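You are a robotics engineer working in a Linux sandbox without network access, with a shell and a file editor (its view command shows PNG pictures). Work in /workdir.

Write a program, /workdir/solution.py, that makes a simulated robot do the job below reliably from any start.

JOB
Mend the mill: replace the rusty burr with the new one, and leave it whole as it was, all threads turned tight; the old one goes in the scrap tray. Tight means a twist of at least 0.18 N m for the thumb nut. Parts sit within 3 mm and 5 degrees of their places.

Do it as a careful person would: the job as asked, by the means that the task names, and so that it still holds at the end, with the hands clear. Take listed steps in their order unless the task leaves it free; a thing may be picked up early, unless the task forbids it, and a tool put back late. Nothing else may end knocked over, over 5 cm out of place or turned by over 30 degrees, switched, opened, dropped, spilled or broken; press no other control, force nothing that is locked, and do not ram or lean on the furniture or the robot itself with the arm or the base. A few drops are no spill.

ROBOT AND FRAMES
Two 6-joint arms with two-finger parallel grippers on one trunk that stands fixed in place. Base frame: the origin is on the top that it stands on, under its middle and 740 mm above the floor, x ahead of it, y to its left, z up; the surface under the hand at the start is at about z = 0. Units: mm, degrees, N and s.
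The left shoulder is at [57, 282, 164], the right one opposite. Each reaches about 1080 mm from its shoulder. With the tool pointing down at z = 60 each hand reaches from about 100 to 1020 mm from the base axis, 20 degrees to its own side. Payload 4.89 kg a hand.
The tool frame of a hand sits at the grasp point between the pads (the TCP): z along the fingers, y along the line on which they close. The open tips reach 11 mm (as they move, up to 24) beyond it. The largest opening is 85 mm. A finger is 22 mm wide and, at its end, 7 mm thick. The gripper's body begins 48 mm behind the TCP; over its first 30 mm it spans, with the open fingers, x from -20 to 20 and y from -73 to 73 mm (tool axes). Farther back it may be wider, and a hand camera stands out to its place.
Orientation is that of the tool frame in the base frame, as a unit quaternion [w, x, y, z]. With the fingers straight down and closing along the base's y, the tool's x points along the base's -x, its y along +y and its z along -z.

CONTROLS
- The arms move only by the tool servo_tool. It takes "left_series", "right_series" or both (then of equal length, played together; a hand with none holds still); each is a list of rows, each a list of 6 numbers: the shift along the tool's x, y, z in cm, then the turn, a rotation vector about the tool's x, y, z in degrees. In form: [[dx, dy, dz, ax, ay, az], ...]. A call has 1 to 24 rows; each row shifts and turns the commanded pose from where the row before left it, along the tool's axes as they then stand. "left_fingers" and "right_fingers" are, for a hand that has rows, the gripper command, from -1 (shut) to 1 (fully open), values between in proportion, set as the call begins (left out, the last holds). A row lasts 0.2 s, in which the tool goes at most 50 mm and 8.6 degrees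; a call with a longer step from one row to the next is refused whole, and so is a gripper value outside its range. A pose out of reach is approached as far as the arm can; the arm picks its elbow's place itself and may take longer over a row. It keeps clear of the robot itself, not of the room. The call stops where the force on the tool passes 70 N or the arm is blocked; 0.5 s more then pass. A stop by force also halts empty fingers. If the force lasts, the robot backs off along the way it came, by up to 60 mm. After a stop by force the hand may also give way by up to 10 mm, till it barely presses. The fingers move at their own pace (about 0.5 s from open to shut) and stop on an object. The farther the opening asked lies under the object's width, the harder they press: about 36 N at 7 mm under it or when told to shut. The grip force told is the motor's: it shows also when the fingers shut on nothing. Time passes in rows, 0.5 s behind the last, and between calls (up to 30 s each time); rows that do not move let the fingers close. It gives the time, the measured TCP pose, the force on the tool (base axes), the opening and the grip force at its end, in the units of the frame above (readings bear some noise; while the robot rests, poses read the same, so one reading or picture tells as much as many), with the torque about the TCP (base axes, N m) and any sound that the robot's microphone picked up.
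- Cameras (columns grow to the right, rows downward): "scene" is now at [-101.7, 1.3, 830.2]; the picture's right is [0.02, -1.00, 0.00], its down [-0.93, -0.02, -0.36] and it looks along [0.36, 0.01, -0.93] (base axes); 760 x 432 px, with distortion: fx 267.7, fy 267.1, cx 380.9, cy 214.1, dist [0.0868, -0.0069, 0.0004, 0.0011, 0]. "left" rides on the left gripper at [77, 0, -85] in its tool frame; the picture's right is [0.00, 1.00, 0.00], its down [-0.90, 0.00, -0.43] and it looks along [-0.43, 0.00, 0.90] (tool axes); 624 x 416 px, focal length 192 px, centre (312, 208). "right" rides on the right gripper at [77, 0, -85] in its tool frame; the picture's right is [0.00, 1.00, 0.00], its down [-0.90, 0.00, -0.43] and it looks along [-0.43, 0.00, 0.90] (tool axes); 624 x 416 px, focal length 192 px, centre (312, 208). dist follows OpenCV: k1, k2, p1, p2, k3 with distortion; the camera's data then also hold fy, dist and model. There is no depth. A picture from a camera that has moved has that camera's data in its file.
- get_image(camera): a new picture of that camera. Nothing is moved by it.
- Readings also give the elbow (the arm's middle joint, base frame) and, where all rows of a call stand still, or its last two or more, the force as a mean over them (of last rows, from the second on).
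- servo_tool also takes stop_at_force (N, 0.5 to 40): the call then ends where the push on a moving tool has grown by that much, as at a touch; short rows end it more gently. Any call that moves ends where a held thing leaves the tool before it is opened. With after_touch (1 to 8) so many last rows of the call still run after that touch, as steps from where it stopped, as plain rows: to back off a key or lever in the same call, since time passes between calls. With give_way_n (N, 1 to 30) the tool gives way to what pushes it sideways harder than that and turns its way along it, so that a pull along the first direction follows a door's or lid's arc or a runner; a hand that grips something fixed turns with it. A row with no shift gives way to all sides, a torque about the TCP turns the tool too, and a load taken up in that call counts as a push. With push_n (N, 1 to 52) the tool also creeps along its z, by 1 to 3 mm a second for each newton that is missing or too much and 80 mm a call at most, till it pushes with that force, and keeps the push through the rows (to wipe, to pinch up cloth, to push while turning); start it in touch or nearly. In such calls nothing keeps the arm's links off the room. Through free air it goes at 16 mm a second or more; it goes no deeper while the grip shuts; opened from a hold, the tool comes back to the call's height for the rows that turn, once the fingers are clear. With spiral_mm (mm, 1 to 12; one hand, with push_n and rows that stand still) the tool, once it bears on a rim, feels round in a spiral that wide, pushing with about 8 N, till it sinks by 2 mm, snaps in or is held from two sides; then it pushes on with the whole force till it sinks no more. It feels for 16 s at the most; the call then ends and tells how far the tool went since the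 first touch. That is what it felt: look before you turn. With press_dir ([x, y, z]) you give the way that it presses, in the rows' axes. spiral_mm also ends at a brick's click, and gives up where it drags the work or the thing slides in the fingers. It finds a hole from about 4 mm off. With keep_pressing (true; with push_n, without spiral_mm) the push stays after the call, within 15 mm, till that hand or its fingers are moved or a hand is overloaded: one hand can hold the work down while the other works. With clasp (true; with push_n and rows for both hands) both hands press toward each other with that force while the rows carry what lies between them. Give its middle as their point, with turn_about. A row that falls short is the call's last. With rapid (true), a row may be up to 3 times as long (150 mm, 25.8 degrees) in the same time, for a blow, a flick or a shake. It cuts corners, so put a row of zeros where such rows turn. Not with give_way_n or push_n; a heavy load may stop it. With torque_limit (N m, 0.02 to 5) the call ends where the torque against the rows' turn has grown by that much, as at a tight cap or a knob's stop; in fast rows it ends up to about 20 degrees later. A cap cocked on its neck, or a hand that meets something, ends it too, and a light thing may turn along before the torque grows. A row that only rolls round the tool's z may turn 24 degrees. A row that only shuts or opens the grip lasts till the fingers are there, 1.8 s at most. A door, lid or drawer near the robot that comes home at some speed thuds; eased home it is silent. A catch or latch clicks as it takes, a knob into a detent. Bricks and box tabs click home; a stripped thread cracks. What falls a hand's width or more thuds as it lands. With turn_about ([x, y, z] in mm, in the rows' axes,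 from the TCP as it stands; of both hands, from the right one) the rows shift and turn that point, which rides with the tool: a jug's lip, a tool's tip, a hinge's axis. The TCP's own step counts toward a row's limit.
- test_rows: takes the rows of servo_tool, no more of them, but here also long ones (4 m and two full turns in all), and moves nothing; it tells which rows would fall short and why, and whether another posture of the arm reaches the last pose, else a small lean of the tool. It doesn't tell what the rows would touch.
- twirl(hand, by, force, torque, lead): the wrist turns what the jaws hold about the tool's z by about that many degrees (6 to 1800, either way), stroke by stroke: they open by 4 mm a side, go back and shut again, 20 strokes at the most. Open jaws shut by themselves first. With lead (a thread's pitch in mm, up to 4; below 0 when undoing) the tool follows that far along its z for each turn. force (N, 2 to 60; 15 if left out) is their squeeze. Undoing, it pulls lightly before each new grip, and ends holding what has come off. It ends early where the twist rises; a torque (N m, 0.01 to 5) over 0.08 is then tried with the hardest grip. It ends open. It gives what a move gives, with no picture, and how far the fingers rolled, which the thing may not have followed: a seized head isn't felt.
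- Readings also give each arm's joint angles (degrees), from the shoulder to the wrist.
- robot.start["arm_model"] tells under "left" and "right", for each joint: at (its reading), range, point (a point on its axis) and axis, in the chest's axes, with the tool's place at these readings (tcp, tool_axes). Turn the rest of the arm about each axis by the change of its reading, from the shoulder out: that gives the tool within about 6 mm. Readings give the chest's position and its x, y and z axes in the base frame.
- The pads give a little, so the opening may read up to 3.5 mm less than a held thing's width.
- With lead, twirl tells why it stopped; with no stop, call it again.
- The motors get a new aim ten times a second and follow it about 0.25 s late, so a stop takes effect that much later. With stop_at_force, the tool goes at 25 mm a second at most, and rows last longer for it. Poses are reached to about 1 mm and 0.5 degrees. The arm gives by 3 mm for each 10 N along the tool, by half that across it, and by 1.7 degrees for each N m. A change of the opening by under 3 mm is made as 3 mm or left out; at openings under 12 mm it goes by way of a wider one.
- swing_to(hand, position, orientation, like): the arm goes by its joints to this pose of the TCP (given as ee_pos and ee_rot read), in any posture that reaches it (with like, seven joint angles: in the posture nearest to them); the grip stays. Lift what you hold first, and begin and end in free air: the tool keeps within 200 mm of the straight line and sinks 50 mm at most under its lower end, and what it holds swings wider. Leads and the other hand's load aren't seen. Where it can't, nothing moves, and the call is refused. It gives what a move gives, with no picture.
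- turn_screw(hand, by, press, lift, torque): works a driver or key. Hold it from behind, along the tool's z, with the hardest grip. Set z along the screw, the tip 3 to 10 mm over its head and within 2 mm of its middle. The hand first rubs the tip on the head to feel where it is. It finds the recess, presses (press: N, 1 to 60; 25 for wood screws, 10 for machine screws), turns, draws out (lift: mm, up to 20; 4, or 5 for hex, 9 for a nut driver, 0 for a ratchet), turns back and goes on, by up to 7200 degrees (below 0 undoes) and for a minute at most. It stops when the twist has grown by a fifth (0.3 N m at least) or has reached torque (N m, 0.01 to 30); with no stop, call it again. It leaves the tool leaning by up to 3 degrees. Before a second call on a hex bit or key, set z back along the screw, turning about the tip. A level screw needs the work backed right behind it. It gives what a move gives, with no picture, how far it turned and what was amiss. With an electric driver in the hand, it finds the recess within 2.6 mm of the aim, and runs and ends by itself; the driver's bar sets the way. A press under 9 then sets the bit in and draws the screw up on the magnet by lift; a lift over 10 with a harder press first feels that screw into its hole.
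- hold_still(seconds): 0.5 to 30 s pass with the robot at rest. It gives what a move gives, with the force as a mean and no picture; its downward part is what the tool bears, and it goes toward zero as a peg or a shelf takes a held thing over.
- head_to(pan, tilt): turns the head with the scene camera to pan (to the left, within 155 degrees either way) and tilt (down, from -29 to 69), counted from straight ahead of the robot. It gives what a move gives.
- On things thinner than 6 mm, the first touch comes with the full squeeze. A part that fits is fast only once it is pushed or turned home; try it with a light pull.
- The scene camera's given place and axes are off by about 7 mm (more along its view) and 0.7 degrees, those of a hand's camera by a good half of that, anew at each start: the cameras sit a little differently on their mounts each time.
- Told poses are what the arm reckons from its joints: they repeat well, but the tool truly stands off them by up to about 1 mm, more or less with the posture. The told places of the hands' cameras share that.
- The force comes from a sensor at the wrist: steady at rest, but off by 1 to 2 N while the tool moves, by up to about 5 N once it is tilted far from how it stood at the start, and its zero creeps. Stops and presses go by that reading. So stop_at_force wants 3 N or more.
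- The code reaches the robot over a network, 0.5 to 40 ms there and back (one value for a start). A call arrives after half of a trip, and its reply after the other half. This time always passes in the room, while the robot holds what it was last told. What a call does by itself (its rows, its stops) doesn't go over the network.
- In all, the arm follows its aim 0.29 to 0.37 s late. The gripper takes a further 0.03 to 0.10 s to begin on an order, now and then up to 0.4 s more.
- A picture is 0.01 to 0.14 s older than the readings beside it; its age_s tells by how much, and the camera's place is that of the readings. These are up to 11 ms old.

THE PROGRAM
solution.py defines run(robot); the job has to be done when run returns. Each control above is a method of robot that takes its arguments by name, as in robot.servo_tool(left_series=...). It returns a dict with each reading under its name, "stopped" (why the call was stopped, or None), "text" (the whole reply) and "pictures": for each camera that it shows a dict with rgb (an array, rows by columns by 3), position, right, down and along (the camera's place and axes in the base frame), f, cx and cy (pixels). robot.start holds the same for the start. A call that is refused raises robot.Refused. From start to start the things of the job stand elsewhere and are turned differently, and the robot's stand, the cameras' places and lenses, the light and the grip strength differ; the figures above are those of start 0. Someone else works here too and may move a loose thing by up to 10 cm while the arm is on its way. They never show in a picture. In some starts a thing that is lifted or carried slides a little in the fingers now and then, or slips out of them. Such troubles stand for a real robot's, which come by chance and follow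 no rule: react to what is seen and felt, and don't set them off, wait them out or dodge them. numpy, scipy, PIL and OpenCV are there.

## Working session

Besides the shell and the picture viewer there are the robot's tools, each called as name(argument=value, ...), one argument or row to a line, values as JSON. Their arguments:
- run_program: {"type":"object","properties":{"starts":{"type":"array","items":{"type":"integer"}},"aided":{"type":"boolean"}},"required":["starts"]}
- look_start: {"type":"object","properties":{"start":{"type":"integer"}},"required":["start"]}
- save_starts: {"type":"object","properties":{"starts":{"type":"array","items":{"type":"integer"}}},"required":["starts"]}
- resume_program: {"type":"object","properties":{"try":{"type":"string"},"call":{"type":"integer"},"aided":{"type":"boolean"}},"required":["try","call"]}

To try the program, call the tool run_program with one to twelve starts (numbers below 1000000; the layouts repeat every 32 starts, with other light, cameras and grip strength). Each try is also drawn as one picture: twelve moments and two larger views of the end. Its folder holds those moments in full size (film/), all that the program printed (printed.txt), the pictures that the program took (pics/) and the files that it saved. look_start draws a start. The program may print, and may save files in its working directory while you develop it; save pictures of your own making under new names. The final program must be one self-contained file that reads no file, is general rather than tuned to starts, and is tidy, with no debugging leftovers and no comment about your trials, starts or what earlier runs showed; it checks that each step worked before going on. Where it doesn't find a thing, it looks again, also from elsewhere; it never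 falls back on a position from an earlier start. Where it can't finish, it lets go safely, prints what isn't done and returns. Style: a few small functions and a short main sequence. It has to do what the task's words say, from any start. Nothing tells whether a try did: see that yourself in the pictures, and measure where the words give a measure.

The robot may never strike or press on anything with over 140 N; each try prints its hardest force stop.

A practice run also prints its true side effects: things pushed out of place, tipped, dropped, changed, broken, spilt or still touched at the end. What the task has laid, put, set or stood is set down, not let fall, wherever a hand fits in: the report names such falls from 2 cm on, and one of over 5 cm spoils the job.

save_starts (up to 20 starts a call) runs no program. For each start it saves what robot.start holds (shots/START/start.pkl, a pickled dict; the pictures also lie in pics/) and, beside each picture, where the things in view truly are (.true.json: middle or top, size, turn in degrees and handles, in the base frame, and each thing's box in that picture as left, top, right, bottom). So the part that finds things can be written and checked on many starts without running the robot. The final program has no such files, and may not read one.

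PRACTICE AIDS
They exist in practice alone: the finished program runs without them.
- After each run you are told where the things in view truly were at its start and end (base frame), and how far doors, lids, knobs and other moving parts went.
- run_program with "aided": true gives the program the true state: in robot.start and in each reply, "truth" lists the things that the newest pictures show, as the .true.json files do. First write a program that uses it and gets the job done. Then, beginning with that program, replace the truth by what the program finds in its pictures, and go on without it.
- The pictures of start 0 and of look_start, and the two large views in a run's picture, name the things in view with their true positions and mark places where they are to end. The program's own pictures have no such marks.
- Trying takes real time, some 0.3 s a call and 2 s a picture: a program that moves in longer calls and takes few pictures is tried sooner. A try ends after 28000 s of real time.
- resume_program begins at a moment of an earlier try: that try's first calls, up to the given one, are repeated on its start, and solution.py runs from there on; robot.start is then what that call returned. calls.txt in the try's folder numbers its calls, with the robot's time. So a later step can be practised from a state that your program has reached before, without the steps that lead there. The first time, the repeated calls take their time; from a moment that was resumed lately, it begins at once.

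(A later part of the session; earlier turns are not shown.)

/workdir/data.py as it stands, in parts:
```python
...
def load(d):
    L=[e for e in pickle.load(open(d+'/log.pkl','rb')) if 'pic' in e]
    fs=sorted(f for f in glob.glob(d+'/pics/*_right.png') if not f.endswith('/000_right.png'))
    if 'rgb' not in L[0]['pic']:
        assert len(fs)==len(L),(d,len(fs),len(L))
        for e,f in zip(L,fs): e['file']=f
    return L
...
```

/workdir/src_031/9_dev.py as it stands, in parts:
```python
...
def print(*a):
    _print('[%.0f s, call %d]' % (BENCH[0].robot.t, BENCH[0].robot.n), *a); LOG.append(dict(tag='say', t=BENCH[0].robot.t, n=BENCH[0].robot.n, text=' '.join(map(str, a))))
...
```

run_program(
  starts=[32,33,34,35,36,37,38,39,40,41,43,44],
  aided=true,
)

```text
start 32: the program ran to its end; ended at 509 s after 292 calls; force stops 0; side effects: none; picture: runs/031_start32/film.png
truly, at the start (base frame, mm): mill body middle [190.0, 32.0, 58.0], turned -86.0 degrees; new burr middle [260.0, -162.0, 31.0], turned -71.0 degrees; cone shaft middle [190.0, 31.0, 113.0], turned -86.0 degrees; red hopper middle [190.0, 32.0, 121.0], turned -86.0 degrees; mill crank middle [192.0, -7.0, 164.0], turned -86.0 degrees; thumb nut middle [185.0, 97.0, 114.0], turned -86.0 degrees; thumb nut middle [194.0, -34.0, 114.0], turned -86.0 degrees; rusty burr middle [190.0, 32.0, 89.0], turned -86.0 degrees; scrap tray top [214.0, 309.0, 4.0], turned -82.0 degrees; leaflet middle [431.0, 154.0, 133.0], turned -89.0 degrees; maple block middle [260.0, -162.0, 10.0], turned -71.0 degrees; scrap tray middle [214.0, 309.0, 14.0], turned -82.0 degrees
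truly, at the end (base frame, mm): mill body middle [190.0, 31.0, 58.0], turned -86.0 degrees; new burr middle [260.0, -162.0, 31.0], turned -71.0 degrees; cone shaft middle [190.0, 31.0, 113.0], turned -86.0 degrees; red hopper middle [315.0, -270.0, 21.0], turned -120.0 degrees; mill crank middle [105.0, -152.0, 18.0], turned -90.0 degrees; thumb nut middle [256.0, 195.0, 10.0], turned -61.0 degrees; thumb nut middle [360.0, -165.0, 10.0], turned -1.0 degrees; rusty burr middle [125.0, 305.0, 11.0], turned -100.0 degrees; scrap tray top [236.0, 309.0, 4.0], turned -77.0 degrees; scrap tray middle [236.0, 309.0, 14.0], turned -77.0 degrees; leaflet middle [431.0, 154.0, 133.0], turned -89.0 degrees
[314 s, call 161] Trying again: the rusty burr slipped out of the fingers.
[416 s, call 209] Trying again: the rusty burr slipped out of the fingers.
[501 s, call 288] Stopped: there is no room for the rusty burr. Not done: putting the rusty burr in the scrap tray, fitting the new burr, fitting the hopper, tightening a thumb nut, tightening a thumb nut, turning the shaft back, fitting the crank.

start 33: the program ran to its end; ended at 738 s after 391 calls; force stops 0; side effects: none; picture: runs/031_start33/film.png
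truly, at the start (base frame, mm): mill body middle [120.0, 52.0, 58.0], turned -91.0 degrees; new burr middle [262.0, -221.0, 31.0], turned -94.0 degrees; cone shaft middle [120.0, 51.0, 113.0], turned -91.0 degrees; red hopper middle [120.0, 52.0, 121.0], turned -91.0 degrees; mill crank middle [119.0, 13.0, 164.0], turned -91.0 degrees; thumb nut middle [121.0, 118.0, 114.0], turned -91.0 degrees; thumb nut middle [119.0, -14.0, 114.0], turned -91.0 degrees; scrap tray top [247.0, 276.0, 4.0], turned -105.0 degrees; leaflet middle [507.0, 80.0, 133.0], turned -85.0 degrees; grey drying tray middle [600.0, -280.0, 589.0], turned 0.0 degrees; scrap tray middle [247.0, 276.0, 14.0], turned -105.0 degrees
truly, at the end (base frame, mm): mill body middle [120.0, 51.0, 58.0], turned -91.0 degrees; new burr middle [120.0, 51.0, 89.0], turned -90.0 degrees; cone shaft middle [120.0, 51.0, 113.0], turned -91.0 degrees; red hopper middle [120.0, 51.0, 121.0], turned -91.0 degrees; mill crank middle [119.0, 12.0, 164.0], turned -91.0 degrees; thumb nut middle [121.0, 117.0, 114.0], turned -45.0 degrees; thumb nut middle [119.0, -15.0, 114.0], turned -46.0 degrees; rusty burr middle [245.0, 275.0, 15.0], turned -15.0 degrees; scrap tray top [247.0, 276.0, 4.0], turned -105.0 degrees; scrap tray middle [247.0, 276.0, 14.0], turned -105.0 degrees; maple block middle [262.0, -221.0, 10.0], turned -94.0 degrees; leaflet middle [507.0, 80.0, 133.0], turned -85.0 degrees
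[734 s, call 390] The mill is mended.

start 34: the program ran to its end; ended at 759 s after 410 calls; force stops 0; side effects: none; picture: runs/031_start34/film.png
truly, at the start (base frame, mm): mill body middle [237.0, 72.0, 58.0], turned -81.0 degrees; new burr middle [257.0, -125.0, 31.0], turned -105.0 degrees; cone shaft middle [237.0, 72.0, 113.0], turned -81.0 degrees; red hopper middle [237.0, 72.0, 121.0], turned -81.0 degrees; mill crank middle [243.0, 33.0, 164.0], turned -81.0 degrees; thumb nut middle [227.0, 137.0, 114.0], turned -81.0 degrees; thumb nut middle [247.0, 7.0, 114.0], turned -81.0 degrees; rusty burr middle [237.0, 72.0, 89.0], turned -81.0 degrees; scrap tray top [219.0, 310.0, 4.0], turned -87.0 degrees; leaflet middle [477.0, 167.0, 133.0], turned -103.0 degrees; grey drying tray middle [600.0, -230.0, 589.0], turned 0.0 degrees; scrap tray middle [219.0, 310.0, 14.0], turned -87.0 degrees; maple block middle [257.0, -125.0, 10.0], turned -105.0 degrees
truly, at the end (base frame, mm): mill body middle [236.0, 71.0, 58.0], turned -81.0 degrees; new burr middle [236.0, 71.0, 89.0], turned -80.0 degrees; cone shaft middle [237.0, 71.0, 113.0], turned -80.0 degrees; red hopper middle [237.0, 71.0, 121.0], turned -81.0 degrees; mill crank middle [243.0, 32.0, 163.0], turned -80.0 degrees; thumb nut middle [226.0, 137.0, 114.0], turned -140.0 degrees; thumb nut middle [246.0, 6.0, 114.0], turned 3.0 degrees; rusty burr middle [217.0, 308.0, 15.0], turned 3.0 degrees; scrap tray top [219.0, 310.0, 4.0], turned -87.0 degrees; leaflet middle [477.0, 167.0, 133.0], turned -103.0 degrees; maple block middle [257.0, -125.0, 10.0], turned -105.0 degrees; scrap tray middle [219.0, 310.0, 14.0], turned -87.0 degrees
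[755 s, call 409] The mill is mended.

start 35: the program ran to its end; ended at 772 s after 409 calls; force stops 0; side effects: none; picture: runs/031_start35/film.png
truly, at the start (base frame, mm): mill body middle [210.0, 70.0, 58.0], turned -139.0 degrees; new burr middle [255.0, -170.0, 31.0], turned -67.0 degrees; cone shaft middle [210.0, 70.0, 113.0], turned -139.0 degrees; red hopper middle [210.0, 70.0, 121.0], turned -139.0 degrees; mill crank middle [180.0, 45.0, 164.0], turned -139.0 degrees; thumb nut middle [260.0, 113.0, 114.0], turned -139.0 degrees; thumb nut middle [160.0, 27.0, 114.0], turned -139.0 degrees; rusty burr middle [210.0, 70.0, 89.0], turned -139.0 degrees; scrap tray top [265.0, 308.0, 4.0], turned -72.0 degrees; leaflet middle [524.0, 202.0, 133.0], turned -74.0 degrees; scrap tray middle [265.0, 308.0, 14.0], turned -72.0 degrees
truly, at the end (base frame, mm): mill body middle [210.0, 69.0, 58.0], turned -139.0 degrees; new burr middle [210.0, 69.0, 89.0], turned -140.0 degrees; cone shaft middle [210.0, 69.0, 113.0], turned -140.0 degrees; red hopper middle [210.0, 69.0, 121.0], turned -139.0 degrees; mill crank middle [180.0, 44.0, 163.0], turned -140.0 degrees; thumb nut middle [260.0, 112.0, 114.0], turned -110.0 degrees; thumb nut middle [160.0, 26.0, 114.0], turned -82.0 degrees; rusty burr middle [268.0, 308.0, 15.0], turned 109.0 degrees; scrap tray top [266.0, 308.0, 4.0], turned -72.0 degrees; maple block middle [255.0, -170.0, 10.0], turned -67.0 degrees; scrap tray middle [266.0, 308.0, 14.0], turned -72.0 degrees; leaflet middle [524.0, 202.0, 133.0], turned -74.0 degrees
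[768 s, call 408] The mill is mended.

start 36: the program ran to its end; ended at 1231 s after 635 calls; force stops 0; side effects: mill scrap was pushed out of place; mill burr old was dropped, not set down; picture: runs/031_start36/film.png
truly, at the start (base frame, mm): mill body middle [210.0, 41.0, 58.0], turned -76.0 degrees; new burr middle [232.0, -178.0, 31.0], turned -112.0 degrees; cone shaft middle [210.0, 41.0, 113.0], turned -76.0 degrees; red hopper middle [210.0, 41.0, 121.0], turned -76.0 degrees; mill crank middle [219.0, 3.0, 164.0], turned -76.0 degrees; thumb nut middle [194.0, 105.0, 114.0], turned -76.0 degrees; thumb nut middle [226.0, -23.0, 114.0], turned -76.0 degrees; rusty burr middle [210.0, 41.0, 89.0], turned -76.0 degrees; scrap tray top [259.0, 241.0, 4.0], turned 178.0 degrees; leaflet middle [468.0, 158.0, 133.0], turned -83.0 degrees; scrap tray middle [259.0, 241.0, 14.0], turned 178.0 degrees; maple block middle [232.0, -178.0, 10.0], turned -112.0 degrees
truly, at the end (base frame, mm): mill body middle [209.0, 41.0, 58.0], turned -76.0 degrees; new burr middle [209.0, 41.0, 89.0], turned -75.0 degrees; cone shaft middle [210.0, 40.0, 113.0], turned -76.0 degrees; red hopper middle [210.0, 40.0, 121.0], turned -76.0 degrees; mill crank middle [219.0, 2.0, 164.0], turned -76.0 degrees; thumb nut middle [193.0, 105.0, 114.0], turned -87.0 degrees; thumb nut middle [225.0, -24.0, 114.0], turned 28.0 degrees; rusty burr middle [280.0, 289.0, 15.0], turned -18.0 degrees; scrap tray top [280.0, 287.0, 4.0], turned 164.0 degrees; leaflet middle [469.0, 158.0, 133.0], turned -83.0 degrees; maple block middle [232.0, -178.0, 10.0], turned -112.0 degrees; scrap tray middle [280.0, 287.0, 14.0], turned 164.0 degrees
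[323 s, call 160] Trying again: the rusty burr slipped out of the fingers.
[486 s, call 232] Trying again: the rusty burr slipped out of the fingers.
[880 s, call 439] Trying again: the fingers met something on their way to the thumb nut.
[1227 s, call 634] The mill is mended.

start 37: the program ran to its end; ended at 1231 s after 653 calls; force stops 0; side effects: none; picture: runs/031_start37/film.png
truly, at the start (base frame, mm): mill body middle [189.0, 51.0, 58.0], turned -114.0 degrees; new burr middle [215.0, -133.0, 31.0], turned -89.0 degrees; cone shaft middle [189.0, 51.0, 113.0], turned -114.0 degrees; red hopper middle [189.0, 51.0, 121.0], turned -114.0 degrees; mill crank middle [173.0, 15.0, 164.0], turned -114.0 degrees; thumb nut middle [215.0, 111.0, 114.0], turned -114.0 degrees; thumb nut middle [162.0, -9.0, 114.0], turned -114.0 degrees; rusty burr middle [189.0, 51.0, 89.0], turned -114.0 degrees; scrap tray top [214.0, 286.0, 4.0], turned -64.0 degrees; leaflet middle [482.0, 79.0, 133.0], turned -108.0 degrees; maple block middle [215.0, -133.0, 10.0], turned -89.0 degrees; scrap tray middle [214.0, 286.0, 14.0], turned -64.0 degrees
truly, at the end (base frame, mm): mill body middle [189.0, 51.0, 58.0], turned -114.0 degrees; new burr middle [188.0, 51.0, 89.0], turned -114.0 degrees; cone shaft middle [189.0, 51.0, 113.0], turned -114.0 degrees; red hopper middle [189.0, 51.0, 121.0], turned -114.0 degrees; mill crank middle [173.0, 15.0, 163.0], turned -114.0 degrees; thumb nut middle [215.0, 111.0, 114.0], turned -119.0 degrees; thumb nut middle [162.0, -10.0, 114.0], turned -29.0 degrees; rusty burr middle [196.0, 327.0, 15.0], turned -69.0 degrees; scrap tray top [197.0, 327.0, 4.0], turned -69.0 degrees; maple block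 middle [215.0, -133.0, 10.0], turned -89.0 degrees; leaflet middle [482.0, 79.0, 133.0], turned -108.0 degrees; scrap tray middle [197.0, 327.0, 14.0], turned -69.0 degrees
[259 s, call 125] Trying again: the thumb nut slipped out of the fingers.
[335 s, call 157] Trying again: the thumb nut slipped out of the fingers.
[423 s, call 234] Trying again: the thumb nut did not stay where it was put.
[551 s, call 301] Trying again: the hopper slipped out of the fingers.
[898 s, call 481] Trying again: the thumb nut slipped out of the fingers.
[1227 s, call 652] The mill is mended.

start 38: the program ran to its end; ended at 782 s after 410 calls; force stops 0; side effects: none; picture: runs/031_start38/film.png
truly, at the start (base frame, mm): mill body middle [202.0, 131.0, 58.0], turned -90.0 degrees; new burr middle [193.0, -76.0, 31.0], turned -92.0 degrees; cone shaft middle [202.0, 131.0, 113.0], turned -90.0 degrees; red hopper middle [202.0, 131.0, 121.0], turned -90.0 degrees; mill crank middle [202.0, 92.0, 164.0], turned -90.0 degrees; thumb nut middle [202.0, 197.0, 114.0], turned -90.0 degrees; thumb nut middle [202.0, 65.0, 114.0], turned -90.0 degrees; rusty burr middle [202.0, 131.0, 89.0], turned -90.0 degrees; scrap tray top [257.0, 336.0, 4.0], turned 85.0 degrees; leaflet middle [444.0, 200.0, 133.0], turned -90.0 degrees; scrap tray middle [257.0, 336.0, 14.0], turned 85.0 degrees; maple block middle [193.0, -76.0, 10.0], turned -92.0 degrees
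truly, at the end (base frame, mm): mill body middle [203.0, 131.0, 58.0], turned -89.0 degrees; new burr middle [203.0, 131.0, 89.0], turned -89.0 degrees; cone shaft middle [203.0, 130.0, 113.0], turned -89.0 degrees; red hopper middle [204.0, 130.0, 121.0], turned -89.0 degrees; mill crank middle [204.0, 91.0, 164.0], turned -89.0 degrees; thumb nut middle [202.0, 197.0, 114.0], turned -22.0 degrees; thumb nut middle [204.0, 65.0, 114.0], turned 0.0 degrees; rusty burr middle [258.0, 338.0, 15.0], turned -5.0 degrees; scrap tray top [257.0, 337.0, 4.0], turned 85.0 degrees; leaflet middle [444.0, 200.0, 133.0], turned -90.0 degrees; maple block middle [193.0, -76.0, 10.0], turned -92.0 degrees; scrap tray middle [257.0, 337.0, 14.0], turned 85.0 degrees
[777 s, call 409] The mill is mended.

start 39: the program ran to its end; ended at 798 s after 397 calls; force stops 0; side effects: none; picture: runs/031_start39/film.png
truly, at the start (base frame, mm): mill body middle [152.0, 44.0, 58.0], turned -104.0 degrees; new burr middle [276.0, -167.0, 31.0], turned -85.0 degrees; cone shaft middle [152.0, 44.0, 113.0], turned -103.0 degrees; red hopper middle [152.0, 44.0, 121.0], turned -104.0 degrees; mill crank middle [143.0, 6.0, 164.0], turned -104.0 degrees; thumb nut middle [167.0, 108.0, 114.0], turned -104.0 degrees; thumb nut middle [137.0, -20.0, 114.0], turned -104.0 degrees; rusty burr middle [152.0, 44.0, 89.0], turned -104.0 degrees; scrap tray top [228.0, 319.0, 4.0], turned -58.0 degrees; leaflet middle [469.0, 111.0, 133.0], turned -97.0 degrees; scrap tray middle [228.0, 319.0, 14.0], turned -58.0 degrees
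truly, at the end (base frame, mm): mill body middle [152.0, 44.0, 58.0], turned -103.0 degrees; new burr middle [152.0, 44.0, 89.0], turned -103.0 degrees; cone shaft middle [152.0, 44.0, 113.0], turned -104.0 degrees; red hopper middle [152.0, 44.0, 121.0], turned -104.0 degrees; mill crank middle [143.0, 7.0, 164.0], turned -104.0 degrees; thumb nut middle [167.0, 108.0, 114.0], turned -11.0 degrees; thumb nut middle [136.0, -20.0, 114.0], turned -11.0 degrees; rusty burr middle [228.0, 321.0, 15.0], turned -57.0 degrees; scrap tray top [228.0, 319.0, 4.0], turned -58.0 degrees; maple block middle [276.0, -167.0, 10.0], turned -84.0 degrees; leaflet middle [469.0, 111.0, 133.0], turned -97.0 degrees; scrap tray middle [228.0, 319.0, 14.0], turned -58.0 degrees
[794 s, call 396] The mill is mended.

start 40: the program ran to its end; ended at 741 s after 383 calls; force stops 0; side effects: none; picture: runs/031_start40/film.png
truly, at the start (base frame, mm): mill body middle [272.0, 157.0, 58.0], turned -91.0 degrees; new burr middle [202.0, -129.0, 31.0], turned -103.0 degrees; cone shaft middle [272.0, 157.0, 113.0], turned -91.0 degrees; red hopper middle [272.0, 157.0, 121.0], turned -91.0 degrees; mill crank middle [272.0, 118.0, 164.0], turned -91.0 degrees; thumb nut middle [274.0, 223.0, 114.0], turned -91.0 degrees; thumb nut middle [271.0, 91.0, 114.0], turned -91.0 degrees; rusty burr middle [272.0, 157.0, 89.0], turned -91.0 degrees; scrap tray top [274.0, 372.0, 4.0], turned -69.0 degrees; scrap tray middle [274.0, 372.0, 14.0], turned -69.0 degrees; leaflet middle [491.0, 116.0, 133.0], turned -96.0 degrees
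truly, at the end (base frame, mm): mill body middle [272.0, 157.0, 58.0], turned -91.0 degrees; new burr middle [272.0, 157.0, 89.0], turned -91.0 degrees; cone shaft middle [272.0, 157.0, 113.0], turned -93.0 degrees; red hopper middle [272.0, 157.0, 121.0], turned -91.0 degrees; mill crank middle [270.0, 118.0, 164.0], turned -93.0 degrees; thumb nut middle [274.0, 223.0, 114.0], turned -164.0 degrees; thumb nut middle [271.0, 91.0, 114.0], turned 9.0 degrees; rusty burr middle [276.0, 372.0, 15.0], turned -70.0 degrees; scrap tray top [274.0, 372.0, 4.0], turned -69.0 degrees; leaflet middle [491.0, 116.0, 133.0], turned -96.0 degrees; scrap tray middle [274.0, 372.0, 14.0], turned -69.0 degrees; maple block middle [202.0, -129.0, 10.0], turned -103.0 degrees
[738 s, call 382] The mill is mended.

start 41: the program ran to its end; ended at 705 s after 382 calls; force stops 0; side effects: none; picture: runs/031_start41/film.png
truly, at the start (base frame, mm): mill body middle [182.0, 84.0, 58.0], turned -116.0 degrees; new burr middle [231.0, -142.0, 31.0], turned -100.0 degrees; cone shaft middle [182.0, 84.0, 113.0], turned -116.0 degrees; red hopper middle [182.0, 84.0, 121.0], turned -116.0 degrees; mill crank middle [165.0, 49.0, 164.0], turned -116.0 degrees; thumb nut middle [211.0, 144.0, 114.0], turned -116.0 degrees; thumb nut middle [153.0, 25.0, 114.0], turned -116.0 degrees; rusty burr middle [182.0, 84.0, 89.0], turned -116.0 degrees; scrap tray top [207.0, 295.0, 4.0], turned -112.0 degrees; leaflet middle [446.0, 75.0, 133.0], turned -96.0 degrees; scrap tray middle [207.0, 295.0, 14.0], turned -112.0 degrees
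truly, at the end (base frame, mm): mill body middle [181.0, 84.0, 58.0], turned -116.0 degrees; new burr middle [182.0, 84.0, 89.0], turned -116.0 degrees; cone shaft middle [181.0, 84.0, 113.0], turned -117.0 degrees; red hopper middle [181.0, 84.0, 121.0], turned -116.0 degrees; mill crank middle [163.0, 49.0, 164.0], turned -117.0 degrees; thumb nut middle [211.0, 143.0, 114.0], turned 148.0 degrees; thumb nut middle [152.0, 25.0, 114.0], turned -119.0 degrees; rusty burr middle [206.0, 295.0, 15.0], turned -21.0 degrees; scrap tray top [207.0, 295.0, 4.0], turned -112.0 degrees; leaflet middle [446.0, 75.0, 133.0], turned -96.0 degrees; scrap tray middle [207.0, 295.0, 14.0], turned -112.0 degrees; maple block middle [231.0, -142.0, 10.0], turned -100.0 degrees
[702 s, call 381] The mill is mended.

start 43: the program ran to its end; ended at 729 s after 367 calls; force stops 0; side effects: none; picture: runs/031_start43/film.png
truly, at the start (base frame, mm): mill body middle [170.0, 30.0, 58.0], turned -108.0 degrees; new burr middle [141.0, -170.0, 31.0], turned -110.0 degrees; cone shaft middle [170.0, 30.0, 113.0], turned -108.0 degrees; red hopper middle [170.0, 30.0, 121.0], turned -108.0 degrees; mill crank middle [158.0, -7.0, 164.0], turned -108.0 degrees; thumb nut middle [191.0, 93.0, 114.0], turned -108.0 degrees; thumb nut middle [149.0, -33.0, 114.0], turned -108.0 degrees; rusty burr middle [170.0, 30.0, 89.0], turned -108.0 degrees; scrap tray top [169.0, 251.0, 4.0], turned -89.0 degrees; press lever middle [375.0, -541.0, 19.0], turned -90.0 degrees; leaflet middle [440.0, 85.0, 133.0], turned -79.0 degrees; hinge pin middle [232.0, -437.0, 21.0], turned -90.0 degrees; pin rest middle [235.0, -465.0, 11.0], turned -90.0 degrees; hinge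 pin middle [232.0, -493.0, 21.0], turned -90.0 degrees; scrap tray middle [169.0, 251.0, 14.0], turned -89.0 degrees; grey drying tray middle [550.0, -280.0, 589.0], turned 0.0 degrees
truly, at the end (base frame, mm): mill body middle [170.0, 30.0, 58.0], turned -108.0 degrees; new burr middle [170.0, 30.0, 89.0], turned -109.0 degrees; cone shaft middle [170.0, 30.0, 113.0], turned -108.0 degrees; red hopper middle [170.0, 30.0, 121.0], turned -108.0 degrees; mill crank middle [158.0, -8.0, 164.0], turned -108.0 degrees; thumb nut middle [191.0, 93.0, 114.0], turned 160.0 degrees; thumb nut middle [149.0, -33.0, 114.0], turned -18.0 degrees; rusty burr middle [167.0, 251.0, 15.0], turned 2.0 degrees; scrap tray top [169.0, 251.0, 4.0], turned -89.0 degrees; leaflet middle [440.0, 85.0, 133.0], turned -79.0 degrees; maple block middle [141.0, -170.0, 10.0], turned -110.0 degrees; scrap tray middle [169.0, 251.0, 14.0], turned -89.0 degrees
[725 s, call 366] The mill is mended.

start 44: the program ran to its end; ended at 711 s after 373 calls; force stops 0; side effects: none; picture: runs/031_start44/film.png
truly, at the start (base frame, mm): mill body middle [268.0, 43.0, 58.0], turned -81.0 degrees; new burr middle [285.0, -165.0, 31.0], turned -93.0 degrees; cone shaft middle [268.0, 43.0, 113.0], turned -81.0 degrees; red hopper middle [268.0, 43.0, 121.0], turned -81.0 degrees; mill crank middle [274.0, 4.0, 164.0], turned -81.0 degrees; thumb nut middle [258.0, 108.0, 114.0], turned -81.0 degrees; thumb nut middle [278.0, -22.0, 114.0], turned -81.0 degrees; rusty burr middle [268.0, 43.0, 89.0], turned -81.0 degrees; scrap tray top [251.0, 299.0, 4.0], turned -108.0 degrees; leaflet middle [503.0, 160.0, 133.0], turned -104.0 degrees; maple block middle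 [285.0, -165.0, 10.0], turned -93.0 degrees; scrap tray middle [251.0, 299.0, 14.0], turned -108.0 degrees
truly, at the end (base frame, mm): mill body middle [268.0, 43.0, 58.0], turned -81.0 degrees; new burr middle [268.0, 43.0, 89.0], turned -82.0 degrees; cone shaft middle [268.0, 43.0, 113.0], turned -81.0 degrees; red hopper middle [268.0, 43.0, 121.0], turned -81.0 degrees; mill crank middle [274.0, 5.0, 164.0], turned -81.0 degrees; thumb nut middle [258.0, 108.0, 114.0], turned -90.0 degrees; thumb nut middle [278.0, -22.0, 114.0], turned 36.0 degrees; rusty burr middle [252.0, 298.0, 15.0], turned -18.0 degrees; scrap tray top [251.0, 299.0, 4.0], turned -108.0 degrees; leaflet middle [503.0, 160.0, 133.0], turned -104.0 degrees; maple block middle [285.0, -165.0, 10.0], turned -93.0 degrees; scrap tray middle [251.0, 299.0, 14.0], turned -108.0 degrees
[707 s, call 372] The mill is mended.
```

```bash
cd /workdir; cat fl_a.txt | grep -v moved | tail -4; python3 sy.py 031_start32:140:300 031_start36:140:480 | sed 's/array(//; s/, dtype=int32)//' | cut -c1-120
```

```text
029_start21 724 hopper 21 [] [213. 153.  73.] t50 true ([212.0, 154.0, 73.0], 50) 584s
029_start10 133 thumb nut 6 [] [451. 301.  12.] t87 true ([453.0, 300.0, 13.0], 90) 21s
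029_start10 198 thumb nut 6 [] [246. -39.  10.] t0 true ([247.0, -38.0, 10.0], 0) 25s
029_start10 251 hopper 27 [] [ 230. -420.   76.] t95 true ([242.0, 188.0, 38.0], 17) 1135s
== 031_start32
150 track<set_down hopper 0.66 [ 316. -270.   -0.] t0 true ([ 315, -270,   21], 0)
153 track<approach mill 0.73 [191.  32.   0.] t0 true ([190,  31,  58], 0)
153 track<approach rusty burr 0.72 [191.  32.  78.] t0 true ([190,  31,  89], 0)
161 Trying again: the rusty burr slipped out of the fingers.
171 track<look_aro scrap tray 0.39 [240. 308.  -0.] t0 true ([239, 306,  14], 0)
179 fit_lying<sigh rusty burr 0.52 [261. 307.  28.] t89 true ([258, 295,  27], 90)
183 track<approach rusty burr 0.40 [261. 306.  28.] t89 true ([258, 295,  27], 90)
196 track<set_down rusty burr 0.53 [140. 226.  23.] t90 true ([151, 226,  23], 90)
202 track<approach rusty burr 0.64 [139. 227.  23.] t90 true ([151, 226,  23], 90)
209 Trying again: the rusty burr slipped out of the fingers.
233 fit_lying<sigh rusty burr 0.66 [127. 305.  -0.] t0 true ([126, 304,  11], 0)
     4 refused
243 track<approach rusty burr 0.58 [127. 304.  -0.] t0 true ([126, 304,  11], 0)
     40 refused
288 Stopped: there is no room for the rusty burr. Not done: putting the rusty burr i
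== 031_start36
150 track<set_down hopper 0.63 [ 404. -209.   -0.] t0 true ([ 405, -210,   21], 0)
153 track<approach mill 0.72 [209.  41.  -0.] t0 true ([210,  41,  58], 0)
153 track<approach rusty burr 0.75 [209.  41.  78.] t0 true ([210,  41,  89], 0)
160 Trying again: the rusty burr slipped out of the fingers.
169 track<look_aro scrap tray 0.18 [274. 278.  -0.] t0 true ([276, 288,  14], 0)
179 track<look_aro scrap tray 0.17 [274. 279.  -0.] t0 true ([276, 288,  14], 0)
179 fit_lying<sigh rusty burr 0.51 [306.  83.  23.] t89 true ([309,  93,  23], 90)
186 track<approach rusty burr 0.60 [305.  82.  23.] t89 true ([309,  93,  23], 90)
     4 refused
205 track<set_down rusty burr 0.72 [ 299. -251.   -0.] t0 true ([ 299, -252,   11], 0)
211 track<approach rusty burr 0.64 [ 298. -251.   -0.] t0 true ([ 299, -252,   11], 0)
228 track<look_aro scrap tray 0.21 [274. 279.  -0.] t0 true ([276, 288,  14], 0)
228 track<look_aro thumb nut 0.63 [194. 384.  -0.] t0 true ([194, 383,  10], 0)
232 Trying again: the rusty burr slipped out of the fingers.
240 track<look_aro scrap tray 0.22 [278. 279.   0.] t0 true ([280, 286,  14], 0)
247 track<look_aro scrap tray 0.17 [277. 278.  -0.] t0 true ([280, 286,  14], 0)
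247 fit_lying<sigh rusty burr 0.51 [283. 257.  28.] t90 true ([286, 267,  27], 90)
251 track<approach rusty burr 0.45 [283. 257.  28.] t90 true ([286, 267,  27], 90)
     5 refused
274 track<set_down rusty burr 0.51 [ 275. -248.   23.] t90 true ([ 285, -255,   23], 90)
279 track<approach rusty burr 0.43 [ 275. -248.   23.] t90 true ([ 285, -255,   23], 90)
294 track<set_down rusty burr 0.67 [ 298. -267.   -0.] t0 true ([ 300, -269,   11], 0)
300 track<approach rusty burr 0.63 [ 300. -268.   -0.] t0 true ([ 300, -269,   11], 0)
316 track<look_aro scrap tray 0.25 [277. 280.   0.] t0 true ([280, 287,  14], 0)
325 track<set_down rusty burr 0.61 [280. 289.   4.] t0 true ([280, 289,  15], 0)
330 track<approach new burr 0.47 [ 231. -177.   20.] t0 true ([ 232, -178,   31], 0)
351 track<approach hopper 0.60 [ 404. -209.   -0.] t0 true ([ 405, -210,   21], 0)
375 track<approach thumb nut 0.57 [ 133. -105.   -0.] t0 true ([ 133, -106,   10], 0)
     2 refused
437 track<approach thumb nut 0.53 [193. 383.  -0.] t0 true ([194, 383,  10], 0)
439 Trying again: the fingers met something on their way to the thumb nut.
458 fit_lying<sigh thumb nut 0.53 [193. 384.  -0.] t0 true ([194, 383,  10], 0)
     6 refused
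469 track<approach thumb nut 0.61 [193. 384.   0.] t0 true ([194, 383,  10], 0)
```

```bash
cd /workdir && cat show.py; python3 show.py runs/031_start32 300 320 "move say" | cut -c1-200; python3 show.py runs/031_start32 370 420 "move say" | cut -c1-200
```

```text
import pickle,sys,numpy as np
exec(open('/workdir/src/1_geometry.py').read())
np.set_printoptions(suppress=True,precision=1,linewidth=200)
L=pickle.load(open(sys.argv[1]+'/log.pkl','rb'));a,b=float(sys.argv[2]),float(sys.argv[3]);kinds=sys.argv[4] if len(sys.argv)>4 else 'move fit say test pic'
k=0
for e in L:
    k+=e['tag']=='pic'
    if not a<=e['t']<=b or e['tag'] not in kinds:continue
    if e['tag']=='move':print(e['n'],'%.1f'%e['t'],e['who'].replace('move<','').replace('play<','')[:26],e['p'],'y%.0f l%.0f'%(e['yaw'],e['lean']),'F',np.array(e['F']),'M%.2f w%.1f'%(e['M'][2],e['w']),*[x.replace('(right hand)','')[:110].split('; the commanded')[0] for x in e['ex']])
    elif e['tag']=='fit':print(e['n'],'   fit',e['who'].replace('best_fit<','')[:24],e['name'],'%.2f'%e['score'],e['pose'][:3,3],'y%.1f t%.0f'%(heading(e['pose']),tilt(e['pose'])),'d',offset(e['start'],e['pose'])[[0,1,2,5]])
    elif e['tag']=='pic':print(e['n'],'  pic',k)
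    else:print(e['n'],e['tag'],e['text'][:170])
155 301.4 take [191.2  32.9 114.8] y93 l0 F [-0.2 -0.4  0.3] M0.01 w64.0
156 303.2 grip<take [190.5  32.6 115.3] y93 l1 F [-3.9  2.3  0.6] M0.06 w45.9
158 308.5 lift_off [191.3  31.9 206.7] y93 l0 F [-0.3  0.4 -2.2] M-0.01 w45.9
159 309.6 arrive [191.5  31.9 216.5] y93 l0 F [-0.1  0.1 -2.4] M-0.02 w45.9
160 312.9 arrive [217.2 309.7 215.1] y188 l1 F [-0.4 -0.5 -2. ] M-0.02 w45.9
161 314.5 arrive [217.8 309.3 119.5] y188 l0 F [-0.1  0.   0.5] M0.00 w0.0 stopped in row 5 : the held thing left the tool
161 say Trying again: the rusty burr slipped out of the fingers.
162 316.1 back_off [217.5 309.8 164.5] y188 l0 F [-0.8 -0.1 -0.3] M-0.03 w0.0
163 317.2 arrive [217.5 309.6 199.8] y188 l0 F [-0.5 -0.2 -0.5] M0.00 w0.0
164 318.8 grip<find_loose [217.5 309.6 199.6] y188 l0 F [-0.3  0.1 -0.7] M0.00 w85.1
165 319.9 arrive [217.5 309.8 219.8] y188 l0 F [-0.1  0.1 -0.7] M-0.03 w85.1
181 378.0 arrive [260.6 292.4 116. ] y80 l0 F [-0.7  0.   0. ] M-0.01 w64.4
182 379.0 arrive [260.7 292.2  91.8] y80 l2 F [-0.7  0.5  0.2] M0.00 w64.4
184 380.7 take [259.7 292.2  85.7] y78 l2 F [-0.4  0.3  0.3] M0.00 w64.4
185 383.1 take [258.6 292.2  47.5] y78 l2 F [-0.2  0.   0.8] M-0.01 w64.4
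186 385.0 grip<take [259.5 292.6  50.5] y79 l2 F [-1.  -1.6  5.8] M-0.06 w45.9
187 386.6 lift_off [259.1 292.2  62.2] y79 l2 F [-0.3 -0.1 -2.1] M-0.01 w45.9
190 389.0 arrive [258.8 291.9  93.1] y79 l2 F [-0.4  0.4 -2. ] M-0.01 w45.9
191 392.5 arrive [152.5 225.5  93.4] y180 l0 F [ 0.   0.1 -1.5] M-0.01 w45.9
192 393.7 arrive [153.1 225.3  62.8] y180 l0 F [-0.6 -0.3 -1.4] M0.00 w45.9
193 395.6 set_down [153.  225.2  47.2] y180 l0 F [-0.5 -0.1 -1.2] M0.00 w45.9 stopped in row 7 : the force on the tool changed by as much as was asked
194 396.8 grip<release [153.  225.2  47.1] y180 l0 F [-0.7 -0.3  0.3] M0.00 w64.4
195 398.2 release [153.1 225.4  91.8] y180 l0 F [-0.5 -0.1 -0.5] M-0.02 w64.4
198 400.5 arrive [153.1 225.4 102.3] y180 l0 F [ 0.   0.1 -1.1] M-0.04 w64.4
199 401.5 arrive [188.2 225.  101.5] y180 l0 F [-0.7 -0.1  0.2] M0.00 w64.4
200 403.4 arrive [187.8 225.2 101.6] y180 l35 F [0.6 0.3 0.4] M0.03 w64.4
201 404.6 arrive [188.2 225.1  68.4] y180 l35 F [0.5 0.4 1.3] M0.02 w64.4
203 406.2 take [182.5 225.9  63.5] y179 l35 F [1.1 0.6 1. ] M0.04 w64.4
204 408.7 take [160.3 226.2  31.8] y179 l35 F [1.2 1.1 0.8] M0.08 w64.4
205 410.1 grip<take [160.5 226.1  31.8] y179 l35 F [1.3 1.4 0.8] M0.09 w45.9
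206 411.8 lift_off [160.1 226.2  47.5] y179 l35 F [ 0.7  0.8 -1.2] M0.04 w45.9
209 415.7 arrive [161.  225.9 177.8] y179 l35 F [0.7 0.9 0.2] M0.06 w0.0 stopped in row 5 : the held thing left the tool
209 say Trying again: the rusty burr slipped out of the fingers.
210 417.1 back_off [187.2 224.5 214.5] y179 l36 F [0.4 1.3 0.3] M0.08 w0.0
211 419.0 arrive [187.1 224.6 214.4] y179 l0 F [-0.2  0.  -0.2] M0.00 w0.0
```

```bash
cd /workdir && python3 show.py runs/031_start36 305 326 "move say" | cut -c1-200; python3 show.py runs/031_start36 445 490 "move say fit" | cut -c1-200; cat > tr.py <<'E'
import pickle,sys,numpy as np
r,name=sys.argv[1],sys.argv[2]
L=pickle.load(open('runs/'+r+'/log.pkl','rb'));last=None;ln=0
for e in L:
    if e['tag']=='pic':
        for t in e['truth'] or []:
            if t['name']==name and 'centre' in t:
                c=np.r_[t['centre'],t['yaw']]
                if last is None or abs(c-last).max()>1.5:print('call',ln,'->',e['n'],'t %.0f'%e['t'],c,t['tilt']);last=c
                ln=e['n']
E
for s in 32 36 37; do echo $s; python3 tr.py 031_start$s "scrap tray"; done
```

```text
151 305.7 arrive [ 404.6 -209.2  174.7] y90 l0 F [ 0.   0.4 -0.5] M-0.03 w78.4
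152 308.2 arrive [208.9  41.4 174.1] y104 l0 F [0.3 0.1 0.1] M-0.01 w64.4
154 310.3 take [209.1  41.5 153.6] y104 l0 F [0.5 0.8 0.3] M-0.01 w64.4
155 312.8 take [209.3  41.5 115. ] y104 l0 F [-0.4  0.9 -0.1] M0.00 w64.4
156 314.3 grip<take [209.2  41.4 115.1] y104 l0 F [-0.1  0.9 -0.1] M0.01 w46.0
158 319.6 lift_off [209.4  40.8 206.8] y104 l0 F [ 0.1  0.8 -1.9] M-0.02 w46.0
159 320.7 arrive [209.3  40.9 216.7] y104 l0 F [-0.2  0.2 -1.9] M-0.02 w46.0
160 322.8 arrive [249.4 203.3 216.6] y163 l0 F [0.2 0.6 0.8] M-0.04 w0.0 stopped in row 8 : the held thing left the tool
160 say Trying again: the rusty burr slipped out of the fingers.
161 324.5 grip<find_loose [249.4 203.4 216.4] y164 l0 F [0.4 0.3 0.2] M-0.03 w84.8
162 325.6 arrive [249.5 203.3 220.1] y164 l0 F [ 0.3  0.  -0.4] M-0.02 w84.8
217 446.3 arrive [ 297.1 -251.9  171.2] y30 l0 F [ 0.   0.6 -1.6] M-0.03 w46.0
218 450.9 arrive [261.3 243.2 172.6] y177 l0 F [ 0.2 -0.3 -1.5] M-0.02 w46.0
219 452.4 arrive [261.4 243.2 122.9] y177 l0 F [-0.4  0.3 -1.3] M-0.01 w46.0
220    fit track<discard<bring scrap tray 0.19 [271.  275.8   0. ] y-15.1 t0 d [ 11.9  33.5   0.  -12.8]
221 454.8 arrive [261.2 243.  240.4] y177 l0 F [-0.2  0.5 -1.6] M-0.01 w46.0
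222 455.9 arrive [259.4 242.7 239.7] y180 l0 F [-0.2  0.7 -1.4] M-0.02 w46.0
224 460.1 arrive [259.  242.6 240.2] y65 l0 F [ 0.   0.4 -1.8] M-0.02 w46.0
226 464.5 arrive [259.1 242.6 240. ] y-50 l0 F [ 0.   0.5 -1.3] M-0.03 w46.0
227 465.6 arrive [259.1 242.6 239.9] y-50 l0 F [-0.1  0.3 -1.5] M-0.03 w46.0
228    fit track<look_around<find_m mill 0.49 [208.2  40.2  -0. ] y-76.3 t0 d [-0.2 -0.6 -0.  -0.2]
228    fit track<look_around<find_m scrap tray 0.21 [274.1 279.3  -0. ] y-14.5 t0 d [ 14.9  37.   -0.  -12.2]
228    fit track<look_around<find_m thumb nut 0.63 [193.6 384.2  -0. ] y-89.8 t0 d [-14.8  38.6  -0.   -0. ]
228    fit fit_standing<find_moved< scrap tray 0.04 [219.5 206.1  -0. ] y163.2 t0 d [-0.7 -0.2 -0.   1.2]
228    fit fit_standing<find_moved< scrap tray 0.04 [222.5 206.1  -0. ] y90.6 t0 d [  2.4  -0.2  -0.  -77.4]
228    fit fit_standing<find_moved< scrap tray 0.08 [223.3 305.7  -0. ] y162.1 t0 d [ 0.1  0.4 -0.   0.1]
228    fit fit_standing<find_moved< scrap tray 0.05 [231.6 202.7  -0. ] y163.3 t0 d [-0.6 -0.6 -0.   1.3]
228    fit fit_standing<find_moved< scrap tray 0.19 [274.8 278.5  -0. ] y168.0 t0 d [ 0.6  0.2 -0.   6. ]
228    fit fit_standing<find_moved< scrap tray 0.29 [277.3 287.8  -0. ] y161.3 t0 d [ 0.2  0.5 -0.  -0.7]
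228    fit fit_standing<find_moved< scrap tray 0.06 [320.4 188.4  -0. ] y96.6 t0 d [-1.8 -6.   0.  12.6]
228    fit fit_standing<find_moved< scrap tray 0.12 [298.3 280.    0. ] y161.8 t0 d [ 0.1  1.7  0.  -0.2]
228    fit fit_standing<find_moved< scrap tray 0.14 [294.8 281.8   0. ] y161.4 t0 d [-0.4  0.5  0.  -0.6]
229 481.5 arrive [259.  241.8 299.8] y-50 l0 F [-0.1  1.  -2. ] M-0.03 w46.0
230 482.6 arrive [259.  241.8 300.3] y-50 l0 F [ 0.1  0.6 -2.1] M-0.03 w46.0
232 485.9 arrive [259.  242.  300.3] y34 l0 F [0.5 0.8 0. ] M-0.03 w0.0 heard: thud stopped in row 11 : the held thing left the tool
232 say Trying again: the rusty burr slipped out of the fingers.
233 487.6 grip<find_loose [259.  242.  300.3] y34 l0 F [ 0.4  0.7 -0.2] M-0.03 w85.2
32
call 0 -> 6 t 9 [214. 309.  14. -82.] 0
call 157 -> 167 t 321 [239. 306.  14. -75.] 0
call 183 -> 196 t 398 [236. 309.  14. -77.] 0
36
call 0 -> 6 t 9 [259. 241.  14. 178.] 0
call 157 -> 164 t 327 [276. 288.  14. 164.] 0
call 231 -> 236 t 492 [280. 286.  14. 164.] 0
37
call 0 -> 6 t 9 [214. 286.  14. -64.] 0
call 148 -> 162 t 341 [197. 327.  14. -69.] 0
```

```bash
cd /workdir && ls runs/031_start36; cat ns.py; cat > sl.py <<'E'
# slide of held things: truth centre in the tool frame at each picture while held
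import pickle,sys,glob,numpy as np
W={'rusty burr':46,'new burr':46,'thumb nut':25.6,'mill crank':23.2,'red hopper':60.1}
for r in sys.argv[1:]:
    L=pickle.load(open(r+'/log.pkl','rb'));seq=[];out=[]
    for e in L:
        if e['tag']=='move' and ('grip<release' in e['who'] or e['w']<14) and seq:
            d=max(s[1] for s in seq)-seq[0][1]
            if d>1.6 or e['w']<14:out.append('%s%s %s'%(seq[0][0],'!' if e['w']<14 else '',' '.join('%.0f@%.0f'%(s[1]-seq[0][1],s[2]-seq[0][2]) for s in seq[1:]))+' end@%.0f'%(e['t']-seq[0][2]))
            seq=[]
        if e['tag']=='pic' and e['truth']:
            for t in e['truth']:
                if t['name'] in W and 'centre' in t and abs(e['w']-W[t['name']])<2:
                    q=(np.array(t['centre'])-e['p'])@e['R']
                    if abs(q[1])<(25 if 'crank' in t['name'] else 4)+15*('crank' in t['name']) and 0<q[2]<45 and abs(q[0])<45:seq.append((t['name'][-6:],q[2],e['t']))
    if out:print(r[5:],' | '.join(out))
E
python3 sl.py runs/031_start* runs/027_start* runs/025_start* runs/023_start*
```

```text
calls.txt
film
film.png
log.pkl
pics
printed.txt
solution.py
import pickle,sys,glob,numpy as np
exec(open('/workdir/src/1_geometry.py').read())
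for r in sys.argv[1:]:
    try:L=pickle.load(open(r+'/log.pkl','rb'))
    except Exception:continue
    for i,e in enumerate(L):
        if e['tag']=='say' and 'slipped' in e['text']:
            M=[x for x in L[:i] if x['tag']=='move'][-2:]
            F=[x for x in L[i:] if x['tag']=='fit' and x['who'].startswith('track<approach')][:1]
            print(r[5:],e['n'],e['text'][18:28],M[1]['who'][5:24],M[0]['p'].round(),M[1]['p'].round(),'->',F and (F[0]['pose'][:3,3].round(),round(tilt(F[0]['pose']))))
031_start32 y burr!  end@11
031_start36 y burr!  end@8 | y burr! 2@10 2@14 3@18 2@23 3@40 end@44 | hopper 2@8 2@12 1@17 end@23
031_start37 mb nut!  end@77 | mb nut!  end@15 | hopper!  end@4 | hopper 2@7 1@11 2@16 end@22 | mb nut!  end@3
027_start10 mb nut!  end@81 | w burr!  end@4
027_start12 mb nut!  end@4
027_start16  crank!  end@7
027_start21 y burr!  end@2
027_start26 hopper 14@8 14@12 end@18 | mb nut!  end@4 | mb nut 0@8 4@170 -1@357 end@457
027_start30 y burr! 0@12 end@15 | w burr!  end@4
027_start31 y burr 3@11 end@17 |  crank!  end@4
025_start16 mb nut!  end@78
025_start9 mb nut!  end@3 | mb nut! -0@6 end@26
023_start1  crank 2@7 end@16
023_start10  crank!  end@8
023_start11 mb nut!  end@82 | mb nut!  end@4 |  crank!  end@3
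023_start5 mb nut!  end@78
023_start9 hopper 11@8 12@13 end@19
```

```bash
cd /workdir && sed -n '158,166p;230,238p' runs/031_start36/calls.txt | cut -c1-150; printf 'def run(robot):\n    robot.hold_still(seconds=1)\n' > solution.py
```

```text
158 319.6 s servo_tool
159 320.7 s servo_tool
160 322.8 s servo_tool
161 324.5 s servo_tool
162 325.6 s servo_tool
163 327.2 s servo_tool
164 327.2 s get_image
165 331.3 s servo_tool
166 331.3 s get_image
230 482.6 s servo_tool
231 482.6 s get_image
232 485.9 s servo_tool
233 487.6 s servo_tool
234 490.8 s servo_tool
235 492.5 s servo_tool
236 492.5 s get_image
237 496.9 s servo_tool
238 496.9 s get_image
```

resume_program(
  try="031_start36",
  call=165,
  aided=true,
)

```text
start 36: the program ran to its end; ended at 333 s after 1 calls; force stops 0; side effects: mill burr old was dropped, not set down; picture: runs/032_start36/film.png
truly, at the start (base frame, mm): mill body middle [210.0, 41.0, 58.0], turned -76.0 degrees; new burr middle [232.0, -178.0, 31.0], turned -112.0 degrees; cone shaft middle [210.0, 41.0, 113.0], turned -76.0 degrees; red hopper middle [210.0, 41.0, 121.0], turned -76.0 degrees; mill crank middle [219.0, 3.0, 164.0], turned -76.0 degrees; thumb nut middle [194.0, 105.0, 114.0], turned -76.0 degrees; thumb nut middle [226.0, -23.0, 114.0], turned -76.0 degrees; rusty burr middle [210.0, 41.0, 89.0], turned -76.0 degrees; scrap tray top [259.0, 241.0, 4.0], turned 178.0 degrees; leaflet middle [468.0, 158.0, 133.0], turned -83.0 degrees; scrap tray middle [259.0, 241.0, 14.0], turned 178.0 degrees; maple block middle [232.0, -178.0, 10.0], turned -112.0 degrees
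truly, at the end (base frame, mm): mill body middle [210.0, 41.0, 58.0], turned -76.0 degrees; new burr middle [232.0, -178.0, 31.0], turned -112.0 degrees; cone shaft middle [209.0, 41.0, 113.0], turned -76.0 degrees; red hopper middle [405.0, -210.0, 21.0], turned -89.0 degrees; mill crank middle [331.0, -120.0, 18.0], turned -90.0 degrees; thumb nut middle [194.0, 383.0, 10.0], turned -86.0 degrees; thumb nut middle [133.0, -106.0, 10.0], turned 16.0 degrees; rusty burr middle [309.0, 93.0, 23.0], turned 167.0 degrees; scrap tray top [276.0, 288.0, 4.0], turned 164.0 degrees; scrap tray middle [276.0, 288.0, 14.0], turned 164.0 degrees; leaflet middle [468.0, 158.0, 133.0], turned -83.0 degrees; maple block middle [232.0, -178.0, 10.0], turned -112.0 degrees
```

resume_program(
  try="031_start36",
  call=236,
  aided=true,
)

```text
start 36: the program ran to its end; ended at 494 s after 1 calls; force stops 0; side effects: mill burr old was dropped, not set down; picture: runs/033_start36/film.png
truly, at the start (base frame, mm): mill body middle [210.0, 41.0, 58.0], turned -76.0 degrees; new burr middle [232.0, -178.0, 31.0], turned -112.0 degrees; cone shaft middle [210.0, 41.0, 113.0], turned -76.0 degrees; red hopper middle [210.0, 41.0, 121.0], turned -76.0 degrees; mill crank middle [219.0, 3.0, 164.0], turned -76.0 degrees; thumb nut middle [194.0, 105.0, 114.0], turned -76.0 degrees; thumb nut middle [226.0, -23.0, 114.0], turned -76.0 degrees; rusty burr middle [210.0, 41.0, 89.0], turned -76.0 degrees; scrap tray top [259.0, 241.0, 4.0], turned 178.0 degrees; leaflet middle [468.0, 158.0, 133.0], turned -83.0 degrees; scrap tray middle [259.0, 241.0, 14.0], turned 178.0 degrees; maple block middle [232.0, -178.0, 10.0], turned -112.0 degrees
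truly, at the end (base frame, mm): mill body middle [210.0, 41.0, 58.0], turned -76.0 degrees; new burr middle [232.0, -178.0, 31.0], turned -112.0 degrees; cone shaft middle [209.0, 41.0, 113.0], turned -76.0 degrees; red hopper middle [405.0, -210.0, 21.0], turned -89.0 degrees; mill crank middle [331.0, -120.0, 18.0], turned -90.0 degrees; thumb nut middle [194.0, 383.0, 10.0], turned -86.0 degrees; thumb nut middle [133.0, -106.0, 10.0], turned 16.0 degrees; rusty burr middle [260.0, 242.0, 39.0], turned -116.0 degrees; scrap tray top [276.0, 288.0, 4.0], turned 164.0 degrees; scrap tray middle [276.0, 288.0, 14.0], turned 164.0 degrees; leaflet middle [468.0, 158.0, 133.0], turned -83.0 degrees; teal lunch box middle [600.0, 90.0, 609.0], turned -90.0 degrees; bamboo tray middle [600.0, 410.0, 585.0], turned 0.0 degrees
```

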